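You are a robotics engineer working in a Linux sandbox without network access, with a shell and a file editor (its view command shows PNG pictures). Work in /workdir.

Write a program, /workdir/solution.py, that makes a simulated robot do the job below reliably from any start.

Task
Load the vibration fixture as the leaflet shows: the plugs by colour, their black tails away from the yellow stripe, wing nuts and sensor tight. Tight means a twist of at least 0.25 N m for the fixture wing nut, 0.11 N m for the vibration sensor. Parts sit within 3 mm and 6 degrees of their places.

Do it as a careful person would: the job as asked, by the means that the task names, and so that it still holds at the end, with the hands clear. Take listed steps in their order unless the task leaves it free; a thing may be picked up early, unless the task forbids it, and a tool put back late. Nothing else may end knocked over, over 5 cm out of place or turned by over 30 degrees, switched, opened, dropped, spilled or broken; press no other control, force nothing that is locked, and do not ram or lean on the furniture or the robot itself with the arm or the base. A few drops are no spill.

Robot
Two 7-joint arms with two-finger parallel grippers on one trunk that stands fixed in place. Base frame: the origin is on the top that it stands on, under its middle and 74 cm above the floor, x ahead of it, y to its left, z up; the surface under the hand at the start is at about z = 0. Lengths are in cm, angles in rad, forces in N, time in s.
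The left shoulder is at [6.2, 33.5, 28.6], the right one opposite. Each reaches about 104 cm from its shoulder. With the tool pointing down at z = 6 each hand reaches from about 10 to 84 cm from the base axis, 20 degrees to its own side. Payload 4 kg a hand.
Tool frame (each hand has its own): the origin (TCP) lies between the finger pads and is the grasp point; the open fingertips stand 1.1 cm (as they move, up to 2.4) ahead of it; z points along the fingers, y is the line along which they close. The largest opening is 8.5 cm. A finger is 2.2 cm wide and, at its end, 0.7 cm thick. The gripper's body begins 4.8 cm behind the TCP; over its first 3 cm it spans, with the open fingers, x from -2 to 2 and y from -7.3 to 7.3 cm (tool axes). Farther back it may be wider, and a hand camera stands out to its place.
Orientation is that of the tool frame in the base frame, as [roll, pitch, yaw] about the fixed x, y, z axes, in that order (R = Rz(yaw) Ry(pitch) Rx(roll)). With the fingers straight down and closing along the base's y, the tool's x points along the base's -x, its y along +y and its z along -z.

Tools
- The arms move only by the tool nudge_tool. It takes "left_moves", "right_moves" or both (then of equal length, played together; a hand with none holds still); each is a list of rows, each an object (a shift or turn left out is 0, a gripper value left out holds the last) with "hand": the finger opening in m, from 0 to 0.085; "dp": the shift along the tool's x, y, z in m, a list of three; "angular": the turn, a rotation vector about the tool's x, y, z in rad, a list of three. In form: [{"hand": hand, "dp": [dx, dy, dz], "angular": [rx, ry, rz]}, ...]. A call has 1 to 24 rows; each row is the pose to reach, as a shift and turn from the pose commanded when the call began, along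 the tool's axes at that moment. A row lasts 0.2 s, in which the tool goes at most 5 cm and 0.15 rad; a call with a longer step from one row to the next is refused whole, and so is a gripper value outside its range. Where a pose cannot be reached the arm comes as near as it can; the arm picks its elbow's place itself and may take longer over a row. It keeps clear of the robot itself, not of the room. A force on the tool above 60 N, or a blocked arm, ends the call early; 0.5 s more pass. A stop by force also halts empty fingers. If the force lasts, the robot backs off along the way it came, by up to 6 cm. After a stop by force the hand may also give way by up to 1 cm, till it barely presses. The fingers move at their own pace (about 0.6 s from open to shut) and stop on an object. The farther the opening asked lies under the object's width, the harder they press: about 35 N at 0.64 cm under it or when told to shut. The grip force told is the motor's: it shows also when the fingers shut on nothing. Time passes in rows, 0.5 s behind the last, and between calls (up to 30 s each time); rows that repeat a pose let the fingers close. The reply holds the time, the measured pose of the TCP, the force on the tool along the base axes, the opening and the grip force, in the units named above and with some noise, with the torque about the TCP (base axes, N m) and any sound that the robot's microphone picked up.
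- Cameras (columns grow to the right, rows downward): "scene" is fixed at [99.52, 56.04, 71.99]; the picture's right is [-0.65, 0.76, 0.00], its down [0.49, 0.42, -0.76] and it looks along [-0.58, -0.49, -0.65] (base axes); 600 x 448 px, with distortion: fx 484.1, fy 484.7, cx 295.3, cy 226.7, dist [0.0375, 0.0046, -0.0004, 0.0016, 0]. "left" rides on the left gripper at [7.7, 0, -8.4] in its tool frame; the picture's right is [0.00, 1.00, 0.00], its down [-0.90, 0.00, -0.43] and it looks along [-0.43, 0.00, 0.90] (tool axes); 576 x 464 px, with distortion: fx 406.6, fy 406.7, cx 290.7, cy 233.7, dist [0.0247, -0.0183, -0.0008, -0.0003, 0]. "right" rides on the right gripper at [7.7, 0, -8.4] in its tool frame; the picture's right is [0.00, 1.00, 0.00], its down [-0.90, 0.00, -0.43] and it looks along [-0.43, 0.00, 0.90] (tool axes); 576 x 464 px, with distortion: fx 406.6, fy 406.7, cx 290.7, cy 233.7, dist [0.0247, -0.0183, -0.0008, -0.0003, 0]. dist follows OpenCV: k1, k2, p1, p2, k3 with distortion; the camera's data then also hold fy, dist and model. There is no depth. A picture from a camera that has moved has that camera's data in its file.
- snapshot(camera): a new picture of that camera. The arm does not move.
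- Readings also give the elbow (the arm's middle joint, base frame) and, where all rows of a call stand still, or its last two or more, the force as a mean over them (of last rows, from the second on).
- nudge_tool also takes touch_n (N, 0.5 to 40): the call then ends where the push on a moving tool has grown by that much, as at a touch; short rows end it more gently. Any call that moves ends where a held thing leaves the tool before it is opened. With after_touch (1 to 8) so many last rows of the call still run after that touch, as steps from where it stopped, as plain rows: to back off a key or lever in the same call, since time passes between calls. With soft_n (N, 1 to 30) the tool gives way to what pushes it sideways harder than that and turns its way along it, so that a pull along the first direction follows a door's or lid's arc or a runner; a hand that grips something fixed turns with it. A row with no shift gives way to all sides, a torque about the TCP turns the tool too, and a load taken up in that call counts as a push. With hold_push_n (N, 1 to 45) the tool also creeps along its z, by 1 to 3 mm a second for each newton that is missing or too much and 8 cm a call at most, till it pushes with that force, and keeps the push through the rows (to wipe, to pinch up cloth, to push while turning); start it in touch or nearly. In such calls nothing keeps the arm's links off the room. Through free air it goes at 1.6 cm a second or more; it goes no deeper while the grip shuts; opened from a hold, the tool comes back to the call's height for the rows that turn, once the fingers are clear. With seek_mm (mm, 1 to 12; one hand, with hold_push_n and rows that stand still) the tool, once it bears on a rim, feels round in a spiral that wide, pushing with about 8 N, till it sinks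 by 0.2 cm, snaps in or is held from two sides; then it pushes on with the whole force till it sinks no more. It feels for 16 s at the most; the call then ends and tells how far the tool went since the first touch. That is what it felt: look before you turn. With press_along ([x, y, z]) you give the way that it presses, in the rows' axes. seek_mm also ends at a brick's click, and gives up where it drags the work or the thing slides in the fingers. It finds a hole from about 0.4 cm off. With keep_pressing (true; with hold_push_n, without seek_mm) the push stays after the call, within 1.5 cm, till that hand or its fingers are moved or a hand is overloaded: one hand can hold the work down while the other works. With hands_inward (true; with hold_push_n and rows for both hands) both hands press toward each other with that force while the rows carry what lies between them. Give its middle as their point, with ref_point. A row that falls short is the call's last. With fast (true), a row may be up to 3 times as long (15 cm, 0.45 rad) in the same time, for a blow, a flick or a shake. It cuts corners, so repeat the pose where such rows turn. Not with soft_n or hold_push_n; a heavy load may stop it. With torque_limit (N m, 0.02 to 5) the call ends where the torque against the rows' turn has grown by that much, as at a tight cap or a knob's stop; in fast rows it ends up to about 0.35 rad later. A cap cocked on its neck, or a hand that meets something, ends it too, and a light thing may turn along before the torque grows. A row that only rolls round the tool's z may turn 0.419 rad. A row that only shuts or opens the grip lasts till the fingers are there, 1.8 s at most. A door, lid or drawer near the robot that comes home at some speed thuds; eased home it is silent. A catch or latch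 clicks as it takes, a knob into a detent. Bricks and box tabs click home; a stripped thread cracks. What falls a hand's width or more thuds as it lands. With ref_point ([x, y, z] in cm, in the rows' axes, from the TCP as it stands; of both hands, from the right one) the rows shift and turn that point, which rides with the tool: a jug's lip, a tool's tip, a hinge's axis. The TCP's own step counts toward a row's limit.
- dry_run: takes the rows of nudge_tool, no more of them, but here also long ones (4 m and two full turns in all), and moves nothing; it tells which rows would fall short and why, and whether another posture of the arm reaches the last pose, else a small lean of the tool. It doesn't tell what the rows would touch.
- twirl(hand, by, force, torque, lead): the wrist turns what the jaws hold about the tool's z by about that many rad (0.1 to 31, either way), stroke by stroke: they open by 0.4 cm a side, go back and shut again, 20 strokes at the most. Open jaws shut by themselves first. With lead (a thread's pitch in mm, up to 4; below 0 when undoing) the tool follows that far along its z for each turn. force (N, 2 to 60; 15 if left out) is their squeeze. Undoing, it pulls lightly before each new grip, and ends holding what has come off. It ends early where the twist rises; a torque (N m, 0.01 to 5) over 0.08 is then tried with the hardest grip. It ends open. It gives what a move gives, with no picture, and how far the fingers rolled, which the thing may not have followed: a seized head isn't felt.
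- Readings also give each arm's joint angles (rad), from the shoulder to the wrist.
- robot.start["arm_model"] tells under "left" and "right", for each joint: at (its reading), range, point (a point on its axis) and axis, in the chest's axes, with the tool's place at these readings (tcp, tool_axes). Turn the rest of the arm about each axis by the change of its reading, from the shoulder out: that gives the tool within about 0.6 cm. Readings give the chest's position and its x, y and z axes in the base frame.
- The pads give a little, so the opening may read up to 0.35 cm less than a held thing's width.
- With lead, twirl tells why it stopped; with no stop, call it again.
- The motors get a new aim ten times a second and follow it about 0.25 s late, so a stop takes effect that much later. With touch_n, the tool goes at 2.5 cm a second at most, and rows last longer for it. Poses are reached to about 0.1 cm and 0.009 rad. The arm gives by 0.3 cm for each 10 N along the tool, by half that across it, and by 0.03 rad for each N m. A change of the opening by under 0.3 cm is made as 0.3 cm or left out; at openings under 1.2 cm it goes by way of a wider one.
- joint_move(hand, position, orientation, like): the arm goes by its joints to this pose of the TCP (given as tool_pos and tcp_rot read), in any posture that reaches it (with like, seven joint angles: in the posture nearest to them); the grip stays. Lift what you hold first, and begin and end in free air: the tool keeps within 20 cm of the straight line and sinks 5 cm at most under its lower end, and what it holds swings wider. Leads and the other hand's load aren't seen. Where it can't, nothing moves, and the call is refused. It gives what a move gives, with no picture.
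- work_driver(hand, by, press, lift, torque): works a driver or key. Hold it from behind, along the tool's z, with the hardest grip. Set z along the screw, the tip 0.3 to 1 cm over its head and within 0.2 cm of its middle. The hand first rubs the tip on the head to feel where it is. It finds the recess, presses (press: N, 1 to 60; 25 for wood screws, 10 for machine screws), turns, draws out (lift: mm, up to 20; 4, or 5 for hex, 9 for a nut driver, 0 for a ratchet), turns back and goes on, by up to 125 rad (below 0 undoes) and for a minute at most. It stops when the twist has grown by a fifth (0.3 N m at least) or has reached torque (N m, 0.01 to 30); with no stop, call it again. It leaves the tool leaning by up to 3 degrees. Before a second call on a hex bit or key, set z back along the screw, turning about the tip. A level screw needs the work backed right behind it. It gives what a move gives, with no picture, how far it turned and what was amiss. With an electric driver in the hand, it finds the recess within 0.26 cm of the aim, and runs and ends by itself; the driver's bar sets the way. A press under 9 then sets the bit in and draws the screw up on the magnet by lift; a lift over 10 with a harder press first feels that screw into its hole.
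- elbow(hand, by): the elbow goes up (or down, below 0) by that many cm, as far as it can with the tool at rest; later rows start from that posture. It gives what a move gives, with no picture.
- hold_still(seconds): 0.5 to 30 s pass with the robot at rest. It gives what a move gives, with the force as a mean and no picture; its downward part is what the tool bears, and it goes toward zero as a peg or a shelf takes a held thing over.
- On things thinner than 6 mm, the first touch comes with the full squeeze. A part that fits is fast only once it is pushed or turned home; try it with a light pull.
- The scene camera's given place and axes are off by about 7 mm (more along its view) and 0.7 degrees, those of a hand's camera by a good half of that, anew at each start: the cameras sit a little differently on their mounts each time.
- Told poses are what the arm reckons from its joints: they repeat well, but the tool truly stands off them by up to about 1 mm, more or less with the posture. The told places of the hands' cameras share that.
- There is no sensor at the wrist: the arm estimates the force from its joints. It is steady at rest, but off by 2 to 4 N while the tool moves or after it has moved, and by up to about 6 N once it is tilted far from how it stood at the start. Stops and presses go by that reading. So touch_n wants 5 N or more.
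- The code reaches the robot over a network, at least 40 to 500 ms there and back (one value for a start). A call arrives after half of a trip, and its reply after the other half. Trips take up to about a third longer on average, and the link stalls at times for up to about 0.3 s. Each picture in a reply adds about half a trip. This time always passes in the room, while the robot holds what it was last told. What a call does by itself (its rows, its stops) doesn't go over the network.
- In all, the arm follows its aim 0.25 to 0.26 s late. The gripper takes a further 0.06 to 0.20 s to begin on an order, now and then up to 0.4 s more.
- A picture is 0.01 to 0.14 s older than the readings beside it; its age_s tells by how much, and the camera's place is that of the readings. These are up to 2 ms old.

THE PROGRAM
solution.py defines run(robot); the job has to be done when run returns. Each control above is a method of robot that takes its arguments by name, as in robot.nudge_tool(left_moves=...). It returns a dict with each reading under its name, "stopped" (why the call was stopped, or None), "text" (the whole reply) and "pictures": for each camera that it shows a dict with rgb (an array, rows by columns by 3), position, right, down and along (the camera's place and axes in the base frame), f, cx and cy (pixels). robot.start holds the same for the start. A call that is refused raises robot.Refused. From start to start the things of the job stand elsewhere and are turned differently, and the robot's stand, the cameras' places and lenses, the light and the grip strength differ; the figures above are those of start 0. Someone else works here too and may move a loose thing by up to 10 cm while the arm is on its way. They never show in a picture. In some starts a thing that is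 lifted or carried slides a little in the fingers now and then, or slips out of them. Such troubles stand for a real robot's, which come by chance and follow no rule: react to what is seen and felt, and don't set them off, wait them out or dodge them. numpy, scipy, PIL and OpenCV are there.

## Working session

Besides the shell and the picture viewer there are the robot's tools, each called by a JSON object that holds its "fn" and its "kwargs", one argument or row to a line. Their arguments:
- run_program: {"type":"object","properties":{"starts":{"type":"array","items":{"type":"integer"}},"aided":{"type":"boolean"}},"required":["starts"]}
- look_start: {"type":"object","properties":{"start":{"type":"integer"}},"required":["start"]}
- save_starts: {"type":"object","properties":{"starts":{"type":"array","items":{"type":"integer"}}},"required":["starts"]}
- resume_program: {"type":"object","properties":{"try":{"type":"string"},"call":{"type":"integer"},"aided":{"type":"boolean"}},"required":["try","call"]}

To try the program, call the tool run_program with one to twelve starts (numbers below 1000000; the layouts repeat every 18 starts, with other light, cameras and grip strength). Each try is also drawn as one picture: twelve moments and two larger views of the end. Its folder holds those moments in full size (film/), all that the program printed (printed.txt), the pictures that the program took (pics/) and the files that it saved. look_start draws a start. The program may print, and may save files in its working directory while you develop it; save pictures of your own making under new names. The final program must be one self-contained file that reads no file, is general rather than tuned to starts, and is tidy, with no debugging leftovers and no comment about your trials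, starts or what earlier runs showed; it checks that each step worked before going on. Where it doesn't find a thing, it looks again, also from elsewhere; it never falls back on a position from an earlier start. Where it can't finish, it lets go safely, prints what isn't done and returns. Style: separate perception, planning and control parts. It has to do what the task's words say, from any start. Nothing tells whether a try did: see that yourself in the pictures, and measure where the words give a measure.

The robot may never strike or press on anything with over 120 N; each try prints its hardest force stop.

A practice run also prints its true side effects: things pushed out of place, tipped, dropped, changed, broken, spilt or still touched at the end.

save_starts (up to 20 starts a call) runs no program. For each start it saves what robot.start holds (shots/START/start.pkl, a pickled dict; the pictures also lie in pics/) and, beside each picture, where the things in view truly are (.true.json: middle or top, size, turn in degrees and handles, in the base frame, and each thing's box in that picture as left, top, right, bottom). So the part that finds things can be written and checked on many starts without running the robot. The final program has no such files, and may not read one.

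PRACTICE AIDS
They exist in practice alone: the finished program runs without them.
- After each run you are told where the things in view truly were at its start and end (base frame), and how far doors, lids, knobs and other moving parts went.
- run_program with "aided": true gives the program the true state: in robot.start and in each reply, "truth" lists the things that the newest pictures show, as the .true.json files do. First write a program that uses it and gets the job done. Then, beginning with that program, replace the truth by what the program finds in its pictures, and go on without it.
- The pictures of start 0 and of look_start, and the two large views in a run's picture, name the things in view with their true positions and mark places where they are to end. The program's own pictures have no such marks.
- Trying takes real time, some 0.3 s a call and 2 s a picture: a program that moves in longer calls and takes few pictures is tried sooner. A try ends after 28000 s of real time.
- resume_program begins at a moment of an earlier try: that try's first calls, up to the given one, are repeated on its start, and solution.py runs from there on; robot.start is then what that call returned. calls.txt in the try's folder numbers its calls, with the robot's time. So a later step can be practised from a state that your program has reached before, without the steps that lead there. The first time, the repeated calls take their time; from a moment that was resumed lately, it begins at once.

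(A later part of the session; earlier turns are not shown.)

View /workdir/pics/a.png

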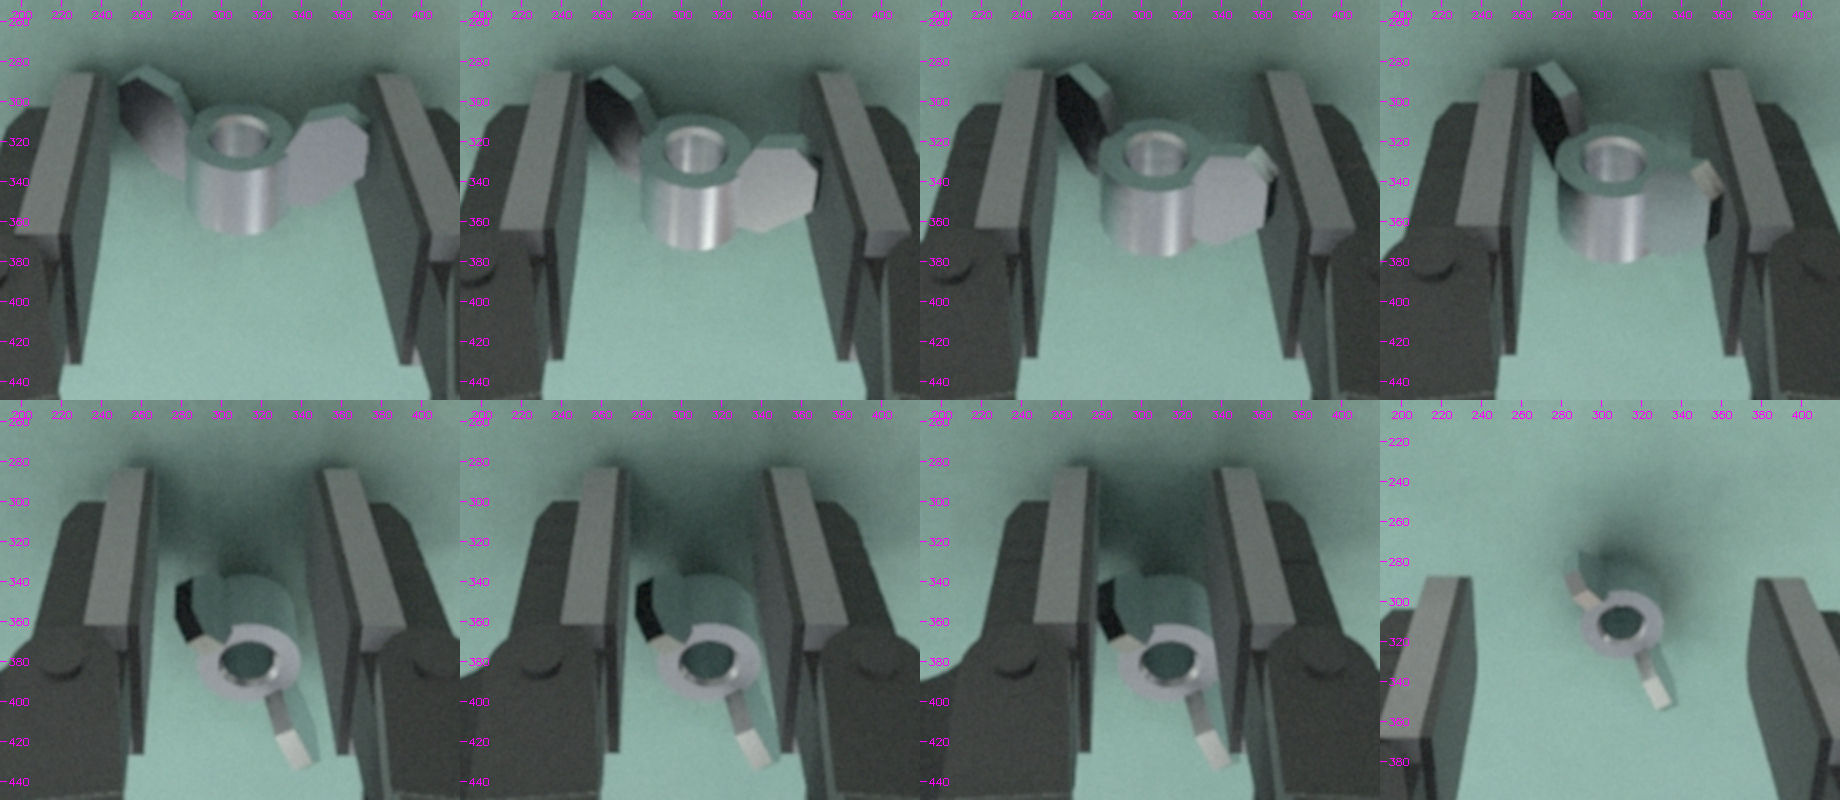

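```bash
cd /workdir; ls; ls dev runs; cat dev/explib.py; cat solution.py | tail -80
```

```text
dev
pics
runs
shots
solution.py
start0
tab.py
dev:
explib.py
flt.sh
kin0.py
mont.py
zoom.py

runs:
002_start1
003_start0
004_start0
005_start0
006_start0
007_start0
008_start0
009_start0
010_start0
import numpy as np, cv2, pickle, time, json
from scipy.spatial.transform import Rotation as Rot

def rpy2R(r): return Rot.from_euler('xyz', r).as_matrix()
def Rz(a): return Rot.from_euler('z', a).as_matrix()
def Ry(a): return Rot.from_euler('y', a).as_matrix()
def Rx(a): return Rot.from_euler('x', a).as_matrix()
DOWN = np.diag([-1., 1, -1])
def down(yaw=0., pitch=0.): return Rz(yaw) @ DOWN @ Ry(pitch)
CAM = np.array([7.7, 0, -8.4]); CAMDIR = np.array([-0.4305, 0, 0.9026])

class Ex:
    def __init__(s, robot):
        s.r = robot; s.last = robot.start; s.n = 0
        s.cmd = {h: s.meas(h) for h in ('left', 'right')}
    def meas(s, h): return np.array(s.last[h+'_tool_pos'], float), rpy2R(s.last[h+'_tcp_rot'])
    def note(s, r, tag=''):
        s.last = r
        print(tag, '|', r['text'].replace('\n', '; '), '| pics', list(r.get('pictures', {})))
        return r
    def move(s, h, p=None, R=None, hand=None, step=4.5, astep=0.14, quiet=False, **kw):
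        p0, R0 = s.cmd[h]
        p = p0 if p is None else np.array(p, float); R = R0 if R is None else R
        rv = Rot.from_matrix(R0.T @ R).as_rotvec()
        n = int(max(1, np.ceil(np.linalg.norm(p-p0)/step), np.ceil(np.linalg.norm(rv)/astep)))
        poses = [(p0+(p-p0)*k/n, R0 @ Rot.from_rotvec(rv*k/n).as_matrix()) for k in range(1, n+1)]
        for i in range(0, n, 24):
            pa, Ra = s.cmd[h]; rows = []
            for q, Q in poses[i:i+24]:
                row = {'dp': (Ra.T @ (q-pa)/100).tolist(), 'angular': Rot.from_matrix(Ra.T @ Q).as_rotvec().tolist()}
                if hand is not None: row['hand'] = hand/100
                rows.append(row)
            t = time.time()
            r = s.r.nudge_tool(**{h+'_moves': rows}, **kw); s.last = r
            s.cmd[h] = poses[min(i+24, n)-1]
            m = s.meas(h)
            print('move', h, np.round(s.cmd[h][0], 2), 'err', np.round(m[0]-s.cmd[h][0], 2), np.round(Rot.from_matrix(s.cmd[h][1].T@m[1]).as_rotvec(), 3), 'F', r[h+'_wrist_force'], 'w', r[h+'_width'], 'q', r[h+'_joint angles'], 't', r['time_s'], 'stop', r['stopped'], list(r.get('pictures', {})), round(time.time()-t, 1))
            if not quiet: print('   ', r['text'].replace('\n', '; '))
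            if r['stopped']:
                s.cmd[h] = m; break
        return r
    def snap(s, cam, name):
        r = s.r.snapshot(camera=cam); s.last = r
        pickle.dump(r, open(f'{name}.pkl', 'wb'))
        cv2.imwrite(f'{name}.png', r['pictures'][cam]['rgb'][..., ::-1])
        return r
    def look(s, h, target, R, dist, name):
        p = np.array(target, float) - R @ (CAM + CAMDIR*dist)
        s.move(h, p, R, quiet=True)
        return s.snap(h, name)

def rodr(a, t):
    K = np.array([[0, -a[2], a[1]], [a[2], 0, -a[0]], [-a[1], a[0], 0]])
    return np.eye(3) + np.sin(t)*K + (1-np.cos(t))*K@K

class Kin:
    def __init__(s, start, h):
        m = start['arm_model'][h]
        s.at = np.array(m['at']); s.rng = np.array(m['range']); s.pt = np.array(m['point']) + start['chest position']
        s.ax = np.array(m['axis']); s.ax /= np.linalg.norm(s.ax, axis=1)[:, None]
        s.tcp = np.array(m['tcp']) + start['chest position']
        s.R0 = Rot.from_matrix(np.array(m['tool_axes']).T).as_matrix()
    def fk(s, q):
        R = np.eye(3); t = np.zeros(3); P = []; A = []
        for i in range(7):
            P.append(R@s.pt[i]+t); A.append(R@s.ax[i])
            Q = rodr(s.ax[i], q[i]-s.at[i]); t = t + R@(s.pt[i]-Q@s.pt[i]); R = R@Q
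        return R@s.tcp+t, R@s.R0, np.array(P), np.array(A)
    def ik(s, p, R, q):
        q = np.array(q, float)
        for it in range(150):
            x, Q, P, A = s.fk(q)
            e = np.r_[(p-x)/30, Rot.from_matrix(R@Q.T).as_rotvec()]
            J = np.vstack([np.cross(A, x-P).T/30, A.T])
            Jp = J.T@np.linalg.inv(J@J.T+1e-4*np.eye(6))
            g = np.zeros(7); g[2] = -0.3*q[2]
            dq = Jp@e + (np.eye(7)-Jp@J)@g*(it < 100)
            dq *= min(1, 0.3/np.abs(dq).max())
            q = np.clip(q+dq, s.rng[:, 0]+0.03, s.rng[:, 1]-0.03)
            if np.abs(dq).max() < 1e-4: break
        return q, np.linalg.norm(e)*30
    def solve(s, p, R):
        w = p - 31*R[:, 2] - s.pt[1]; az = np.arctan2(w[1], w[0]); best = None
        for q7 in (0, 2, -2):
            q, e = s.ik(p, R, [az*np.sign(s.ax[0][2]), .6, 0, 1.3, 0, 1.2, q7])
            if best is None or e < best[1]-0.01: best = q, e
        return best

def jmove(e, h, p, R, quiet=True):
    k = Kin(e.r.start, h) if not hasattr(e, 'kin') else e.kin[h]
    q, err = k.solve(np.array(p, float), R); t = time.time()
    try:
        r = e.r.joint_move(hand=h, position=[float(v) for v in p], orientation=Rot.from_matrix(R).as_euler('xyz').tolist(), like=q.tolist())
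    except e.r.Refused as x:
        print('REFUSED', h, p, x, np.round(q, 2), round(err, 2)); return None
    e.last = r; e.cmd[h] = (np.array(p, float), R); m = e.meas(h)
    print('jmove', h, np.round(p, 1), 'ik', np.round(q, 2), round(err, 2), 'got', r[h+'_joint angles'], 'err', np.round(m[0]-p, 2), 't', r['time_s'], r['stopped'], round(time.time()-t, 1))
    if not quiet: print(r['text'])
    return r
def jlook(e, h, target, R, dist, name):
    p = np.array(target, float) - R @ (CAM + CAMDIR*dist)
    if jmove(e, h, p, R): return e.snap(h, name)

def tip(w): return np.sqrt(32.6-(w/2-.49)**2)-3.27
def grip(e, h, w):
    r = e.r.nudge_tool(**{h+'_moves': [{'hand': w/100}]*2}); e.last = r
    print('grip', w, '->', r[h+'_width'], r[h+'_gripper_force'], r[h+'_wrist_force'], r['stopped'])
    return r
def touch(e, h, d, n=6, **kw):
    p, R = e.cmd[h]
    r = e.move(h, p+np.array(d, float), R, step=0.4, quiet=True, touch_n=n, **kw)
    print('   touch at', r[h+'_tool_pos'], r['stopped'], r[h+'_moment']); return r
def show(e, name, d=16, dz=-1.5):
    # the left hand shows what it holds to the right camera, from two sides
    p = np.array([45, 8, 38.])
    jmove(e, 'left', p, down(np.pi))
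    jlook(e, 'right', p+[0, 0, dz], down(np.pi/2, -1.126), d+6, name+'_a')
    e.move('left', p, down(np.pi/2), quiet=True); e.snap('right', name+'_b')

L = 'left'; pi = np.pi
def things(e, name): return [t for t in e.last['truth'] if name in t['name']]
def near(e, name, xy): return min(things(e, name), key=lambda t: np.hypot(t['centre'][0]-xy[0], t['centre'][1]-xy[1]))
def wrap(a): return (a+pi) % (2*pi)-pi
def outward(p, yaw):
    az = np.arctan2(p[1]-33.5, p[0]-6)+pi
    return yaw if abs(wrap(yaw-az)) < pi/2 else yaw+pi
def go(e, p, R, **kw): return e.move(L, p, R, quiet=True, **kw)
def rest(e, h=L):
    r = e.r.hold_still(seconds=0.5); e.last = r; print('   rest', r[h+'_tool_pos'], r[h+'_wrist_force'], r[h+'_moment']); return r

B = np.array([44.9, 12.6, 0]); BY = np.radians(3); BR = Rz(BY); Z = np.array([0, 0, 1.])
def relocate(e, name, xy, up_deg, length, sg, w, spot, to_deg):
    t = near(e, name, xy); c = np.array(t['centre']); a = np.radians(up_deg); u = np.array([np.cos(a), np.sin(a), 0])
    foot = c-u*length/2; p = foot+sg*u; p[2] = tip(w)+0.15; y = outward(p, a); R = down(y)
    jmove(e, L, p+[0, 0, 20], R); go(e, p+[0, 0, 4], R, hand=w+1.6); go(e, p, R); grip(e, L, 0); e.snap(L, name+'_topgrip'); go(e, p+[0, 0, 14], R)
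    b = np.radians(to_deg); R = down(y+b-a); u = np.array([np.cos(b), np.sin(b), 0]); q = np.array([spot[0], spot[1], p[2]])+sg*u
    jmove(e, L, q+[0, 0, 14], R); go(e, q+[0, 0, .6], R); touch(e, L, [0, 0, -1]); grip(e, L, w+1); go(e, q+[0, 0, 14], R); e.snap(L, name+'_reloc'); print(near(e, name, q))
def upright(e, name, xy, up_deg, length, s1, w, tag):
    t = near(e, name, xy); c = np.array(t['centre']); a = np.radians(up_deg); u = np.array([np.cos(a), np.sin(a), 0])
    foot = c-u*length/2; k = np.sqrt(.5); s = s1-1.1*k+k*tip(w); h = 0.15+1.1*k+k*tip(w)
    d = -k*u-k*Z; x = -(k*u-k*Z); R = np.c_[x, np.cross(d, x), d]
    p = foot+s*u; p[2] = h
    jmove(e, L, p+[0, 0, 14], R); go(e, p+[0, 0, 5], R, hand=w+1.6); e.snap(L, tag+'_pre'); go(e, p+[0, 0, 1], R); touch(e, L, [0, 0, -1]); grip(e, L, 0); e.snap(L, tag+'_grip')
    go(e, p+[0, 0, 4], R); Q = Rot.from_rotvec(np.cross(u, Z)*pi/2).as_matrix()
    spot = np.array([c[0], c[1], 0]); p2 = spot+Q@(p-foot); go(e, p2+[0, 0, 4], Q@R); e.snap(L, tag+'_turned')
    go(e, p2+[0, 0, .8], Q@R); touch(e, L, [0, 0, -1.2]); print('expected', p2); rest(e); grip(e, L, w+1.6); go(e, p2+[0, 0, 10], Q@R); e.snap(L, tag+'_stand'); print(near(e, name, spot))
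def squeeze(e, widths, clear=0.12):
    p, R = e.cmd[L]; rows = []
    for w in widths:
        z = tip(w)+clear
        rows.append({'hand': w/100, 'dp': (R.T@np.array([0, 0, z-p[2]])/100).tolist()})
    r = e.r.nudge_tool(left_moves=rows); e.last = r; e.cmd[L] = (np.array([p[0], p[1], z]), R)
    if r['stopped']: e.cmd[L] = e.meas(L)
    print('squeeze', r['left_width'], r['left_gripper_force'], r['left_wrist_force'], r['stopped'])
            if best is None or e < best[1]-0.01: best = q, e
        return best

def jmove(e, h, p, R, quiet=True):
    k = Kin(e.r.start, h) if not hasattr(e, 'kin') else e.kin[h]
    q, err = k.solve(np.array(p, float), R); t = time.time()
    try:
        r = e.r.joint_move(hand=h, position=[float(v) for v in p], orientation=Rot.from_matrix(R).as_euler('xyz').tolist(), like=q.tolist())
    except e.r.Refused as x:
        print('REFUSED', h, p, x, np.round(q, 2), round(err, 2)); return None
    e.last = r; e.cmd[h] = (np.array(p, float), R); m = e.meas(h)
    print('jmove', h, np.round(p, 1), 'ik', np.round(q, 2), round(err, 2), 'got', r[h+'_joint angles'], 'err', np.round(m[0]-p, 2), 't', r['time_s'], r['stopped'], round(time.time()-t, 1))
    if not quiet: print(r['text'])
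    return r
def jlook(e, h, target, R, dist, name):
    p = np.array(target, float) - R @ (CAM + CAMDIR*dist)
    if jmove(e, h, p, R): return e.snap(h, name)

def tip(w): return np.sqrt(32.6-(w/2-.49)**2)-3.27
def grip(e, h, w):
    r = e.r.nudge_tool(**{h+'_moves': [{'hand': w/100}]*2}); e.last = r
    print('grip', w, '->', r[h+'_width'], r[h+'_gripper_force'], r[h+'_wrist_force'], r['stopped'])
    return r
def touch(e, h, d, n=6, **kw):
    p, R = e.cmd[h]
    r = e.move(h, p+np.array(d, float), R, step=0.4, quiet=True, touch_n=n, **kw)
    print('   touch at', r[h+'_tool_pos'], r['stopped'], r[h+'_moment']); return r
def show(e, name, d=16, dz=-1.5):
    # the left hand shows what it holds to the right camera, from two sides
    p = np.array([45, 8, 38.])
    jmove(e, 'left', p, down(np.pi))
    jlook(e, 'right', p+[0, 0, dz], down(np.pi/2, -1.126), d+6, name+'_a')
    e.move('left', p, down(np.pi/2), quiet=True); e.snap('right', name+'_b')

L = 'left'; pi = np.pi
def things(e, name): return [t for t in e.last['truth'] if name in t['name']]
def near(e, name, xy): return min(things(e, name), key=lambda t: np.hypot(t['centre'][0]-xy[0], t['centre'][1]-xy[1]))
def wrap(a): return (a+pi) % (2*pi)-pi
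def outward(p, yaw):
    az = np.arctan2(p[1]-33.5, p[0]-6)+pi
    return yaw if abs(wrap(yaw-az)) < pi/2 else yaw+pi
def go(e, p, R, **kw): return e.move(L, p, R, quiet=True, **kw)
def rest(e, h=L):
    r = e.r.hold_still(seconds=0.5); e.last = r; print('   rest', r[h+'_tool_pos'], r[h+'_wrist_force'], r[h+'_moment']); return r

B = np.array([44.9, 12.6, 0]); BY = np.radians(3); BR = Rz(BY); Z = np.array([0, 0, 1.])
def relocate(e, name, xy, up_deg, length, sg, w, spot, to_deg):
    t = near(e, name, xy); c = np.array(t['centre']); a = np.radians(up_deg); u = np.array([np.cos(a), np.sin(a), 0])
    foot = c-u*length/2; p = foot+sg*u; p[2] = tip(w)+0.15; y = outward(p, a); R = down(y)
    jmove(e, L, p+[0, 0, 20], R); go(e, p+[0, 0, 4], R, hand=w+1.6); go(e, p, R); grip(e, L, 0); e.snap(L, name+'_topgrip'); go(e, p+[0, 0, 14], R)
    b = np.radians(to_deg); R = down(y+b-a); u = np.array([np.cos(b), np.sin(b), 0]); q = np.array([spot[0], spot[1], p[2]])+sg*u
    jmove(e, L, q+[0, 0, 14], R); go(e, q+[0, 0, .6], R); touch(e, L, [0, 0, -1]); grip(e, L, w+1); go(e, q+[0, 0, 14], R); e.snap(L, name+'_reloc'); print(near(e, name, q))
def upright(e, name, xy, up_deg, length, s1, w, tag):
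    t = near(e, name, xy); c = np.array(t['centre']); a = np.radians(up_deg); u = np.array([np.cos(a), np.sin(a), 0])
    foot = c-u*length/2; k = np.sqrt(.5); s = s1-1.1*k+k*tip(w); h = 0.15+1.1*k+k*tip(w)
    d = -k*u-k*Z; x = -(k*u-k*Z); R = np.c_[x, np.cross(d, x), d]
    p = foot+s*u; p[2] = h
    jmove(e, L, p+[0, 0, 14], R); go(e, p+[0, 0, 5], R, hand=w+1.6); e.snap(L, tag+'_pre'); go(e, p+[0, 0, 1], R); touch(e, L, [0, 0, -1]); grip(e, L, 0); e.snap(L, tag+'_grip')
    go(e, p+[0, 0, 4], R); Q = Rot.from_rotvec(np.cross(u, Z)*pi/2).as_matrix()
    spot = np.array([c[0], c[1], 0]); p2 = spot+Q@(p-foot); go(e, p2+[0, 0, 4], Q@R); e.snap(L, tag+'_turned')
    go(e, p2+[0, 0, .8], Q@R); touch(e, L, [0, 0, -1.2]); print('expected', p2); rest(e); grip(e, L, w+1.6); go(e, p2+[0, 0, 10], Q@R); e.snap(L, tag+'_stand'); print(near(e, name, spot))
def squeeze(e, widths, clear=0.12):
    p, R = e.cmd[L]; rows = []
    for w in widths:
        z = tip(w)+clear
        rows.append({'hand': w/100, 'dp': (R.T@np.array([0, 0, z-p[2]])/100).tolist()})
    r = e.r.nudge_tool(left_moves=rows); e.last = r; e.cmd[L] = (np.array([p[0], p[1], z]), R)
    if r['stopped']: e.cmd[L] = e.meas(L)
    print('squeeze', r['left_width'], r['left_gripper_force'], r['left_wrist_force'], r['stopped'])

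def run(robot):
    e = Ex(robot); e.kin = KIN
    t = near(e, 'nut', [49, -12]); a = np.radians(t['yaw']-90); u = np.array([np.cos(a), np.sin(a), 0]); foot = np.array([*t['centre'][:2], 0])-u
    p = foot+0.9*u+[0, 0, tip(4.8)+0.12]; R = down(outward(p, a))
    go(e, p+[0, 0, 4], R, hand=4.8); go(e, p+[0, 0, .5], R); go(e, p, R)
    for i, w in enumerate([4.0, 3.5, 3.15, 2.8, 2.45, 2.1, 1.75]):
        squeeze(e, [w, w]); e.snap(L, f'w{i}'); print(near(e, 'nut', p))
    squeeze(e, [3, 4.5], 0.3); go(e, p+[0, 0, 4], R); e.snap(L, 'w7'); print(near(e, 'nut', p))

KIN = {h: Kin({'arm_model': {'left': {'at': [0.47368, 0.00436, -0.03944, 1.66155, 0.00035, 1.47533, 2.62794], 'range': [[-3.05433, 3.05433], [-2.19911, 2.19911], [-3.05433, 3.05433], [0.03491, 2.53073], [-3.05433, 3.05433], [-2.04204, 2.04204], [-3.05433, 3.05433]], 'point': [[6.0, 33.0, -12.83], [6.25, 33.48, 0.0], [6.62, 34.0, 21.04], [6.39, 33.4, 42.08], [24.15, 22.66, 40.1], [33.33, 17.47, 39.09], [33.33, 17.45, 22.35]], 'axis': [[0.0, 0.0, -1.0], [0.4562, 0.8899, 0.0], [0.004, -0.002, 1.0], [0.4909, 0.8712, -0.0002], [0.8672, -0.4887, -0.0951], [0.491, 0.8712, 0.0001], [0.0003, -0.0001, -1.0]], 'slides': [False, False, False, False, False, False, False], 'tcp': [33.33, 17.45, 8.14], 'tool_axes': [[-1.0, -0.0005, -0.0003], [-0.0005, 1.0, -0.0001], [0.0003, -0.0001, -1.0]]}, 'right': {'at': [-0.32655, 0.3173, -0.9999, 1.40935, 0.26581, 1.55683, 2.48797], 'range': [[-3.05433, 3.05433], [-2.19911, 2.19911], [-3.05433, 3.05433], [0.03491, 2.53073], [-3.05433, 3.05433], [-2.04204, 2.04204], [-3.05433, 3.05433]], 'point': [[6.0, -33.0, -12.83], [5.83, -33.51, 0.0], [11.84, -36.22, 19.99], [17.68, -37.83, 40.15], [33.86, -24.67, 40.03], [42.26, -18.22, 39.88], [42.25, -18.21, 23.14]], 'axis': [[0.0, 0.0, 1.0], [0.3208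, 0.9471, 0.0], [-0.2954, 0.1001, -0.9501], [-0.5837, 0.7684, 0.2625], [-0.7939, -0.6079, 0.0137], [-0.6079, 0.794, -0.0003], [-0.0004, 0.0001, 1.0]], 'slides': [False, False, False, False, False, False, False], 'tcp': [42.26, -18.21, 8.93], 'tool_axes': [[-1.0, 0.0002, -0.0004], [0.0002, 1.0, -0.0001], [0.0004, -0.0001, -1.0]]}}, 'chest position': [-0.01, 0.0, 28.58]}, h) for h in ('left','right')}
```

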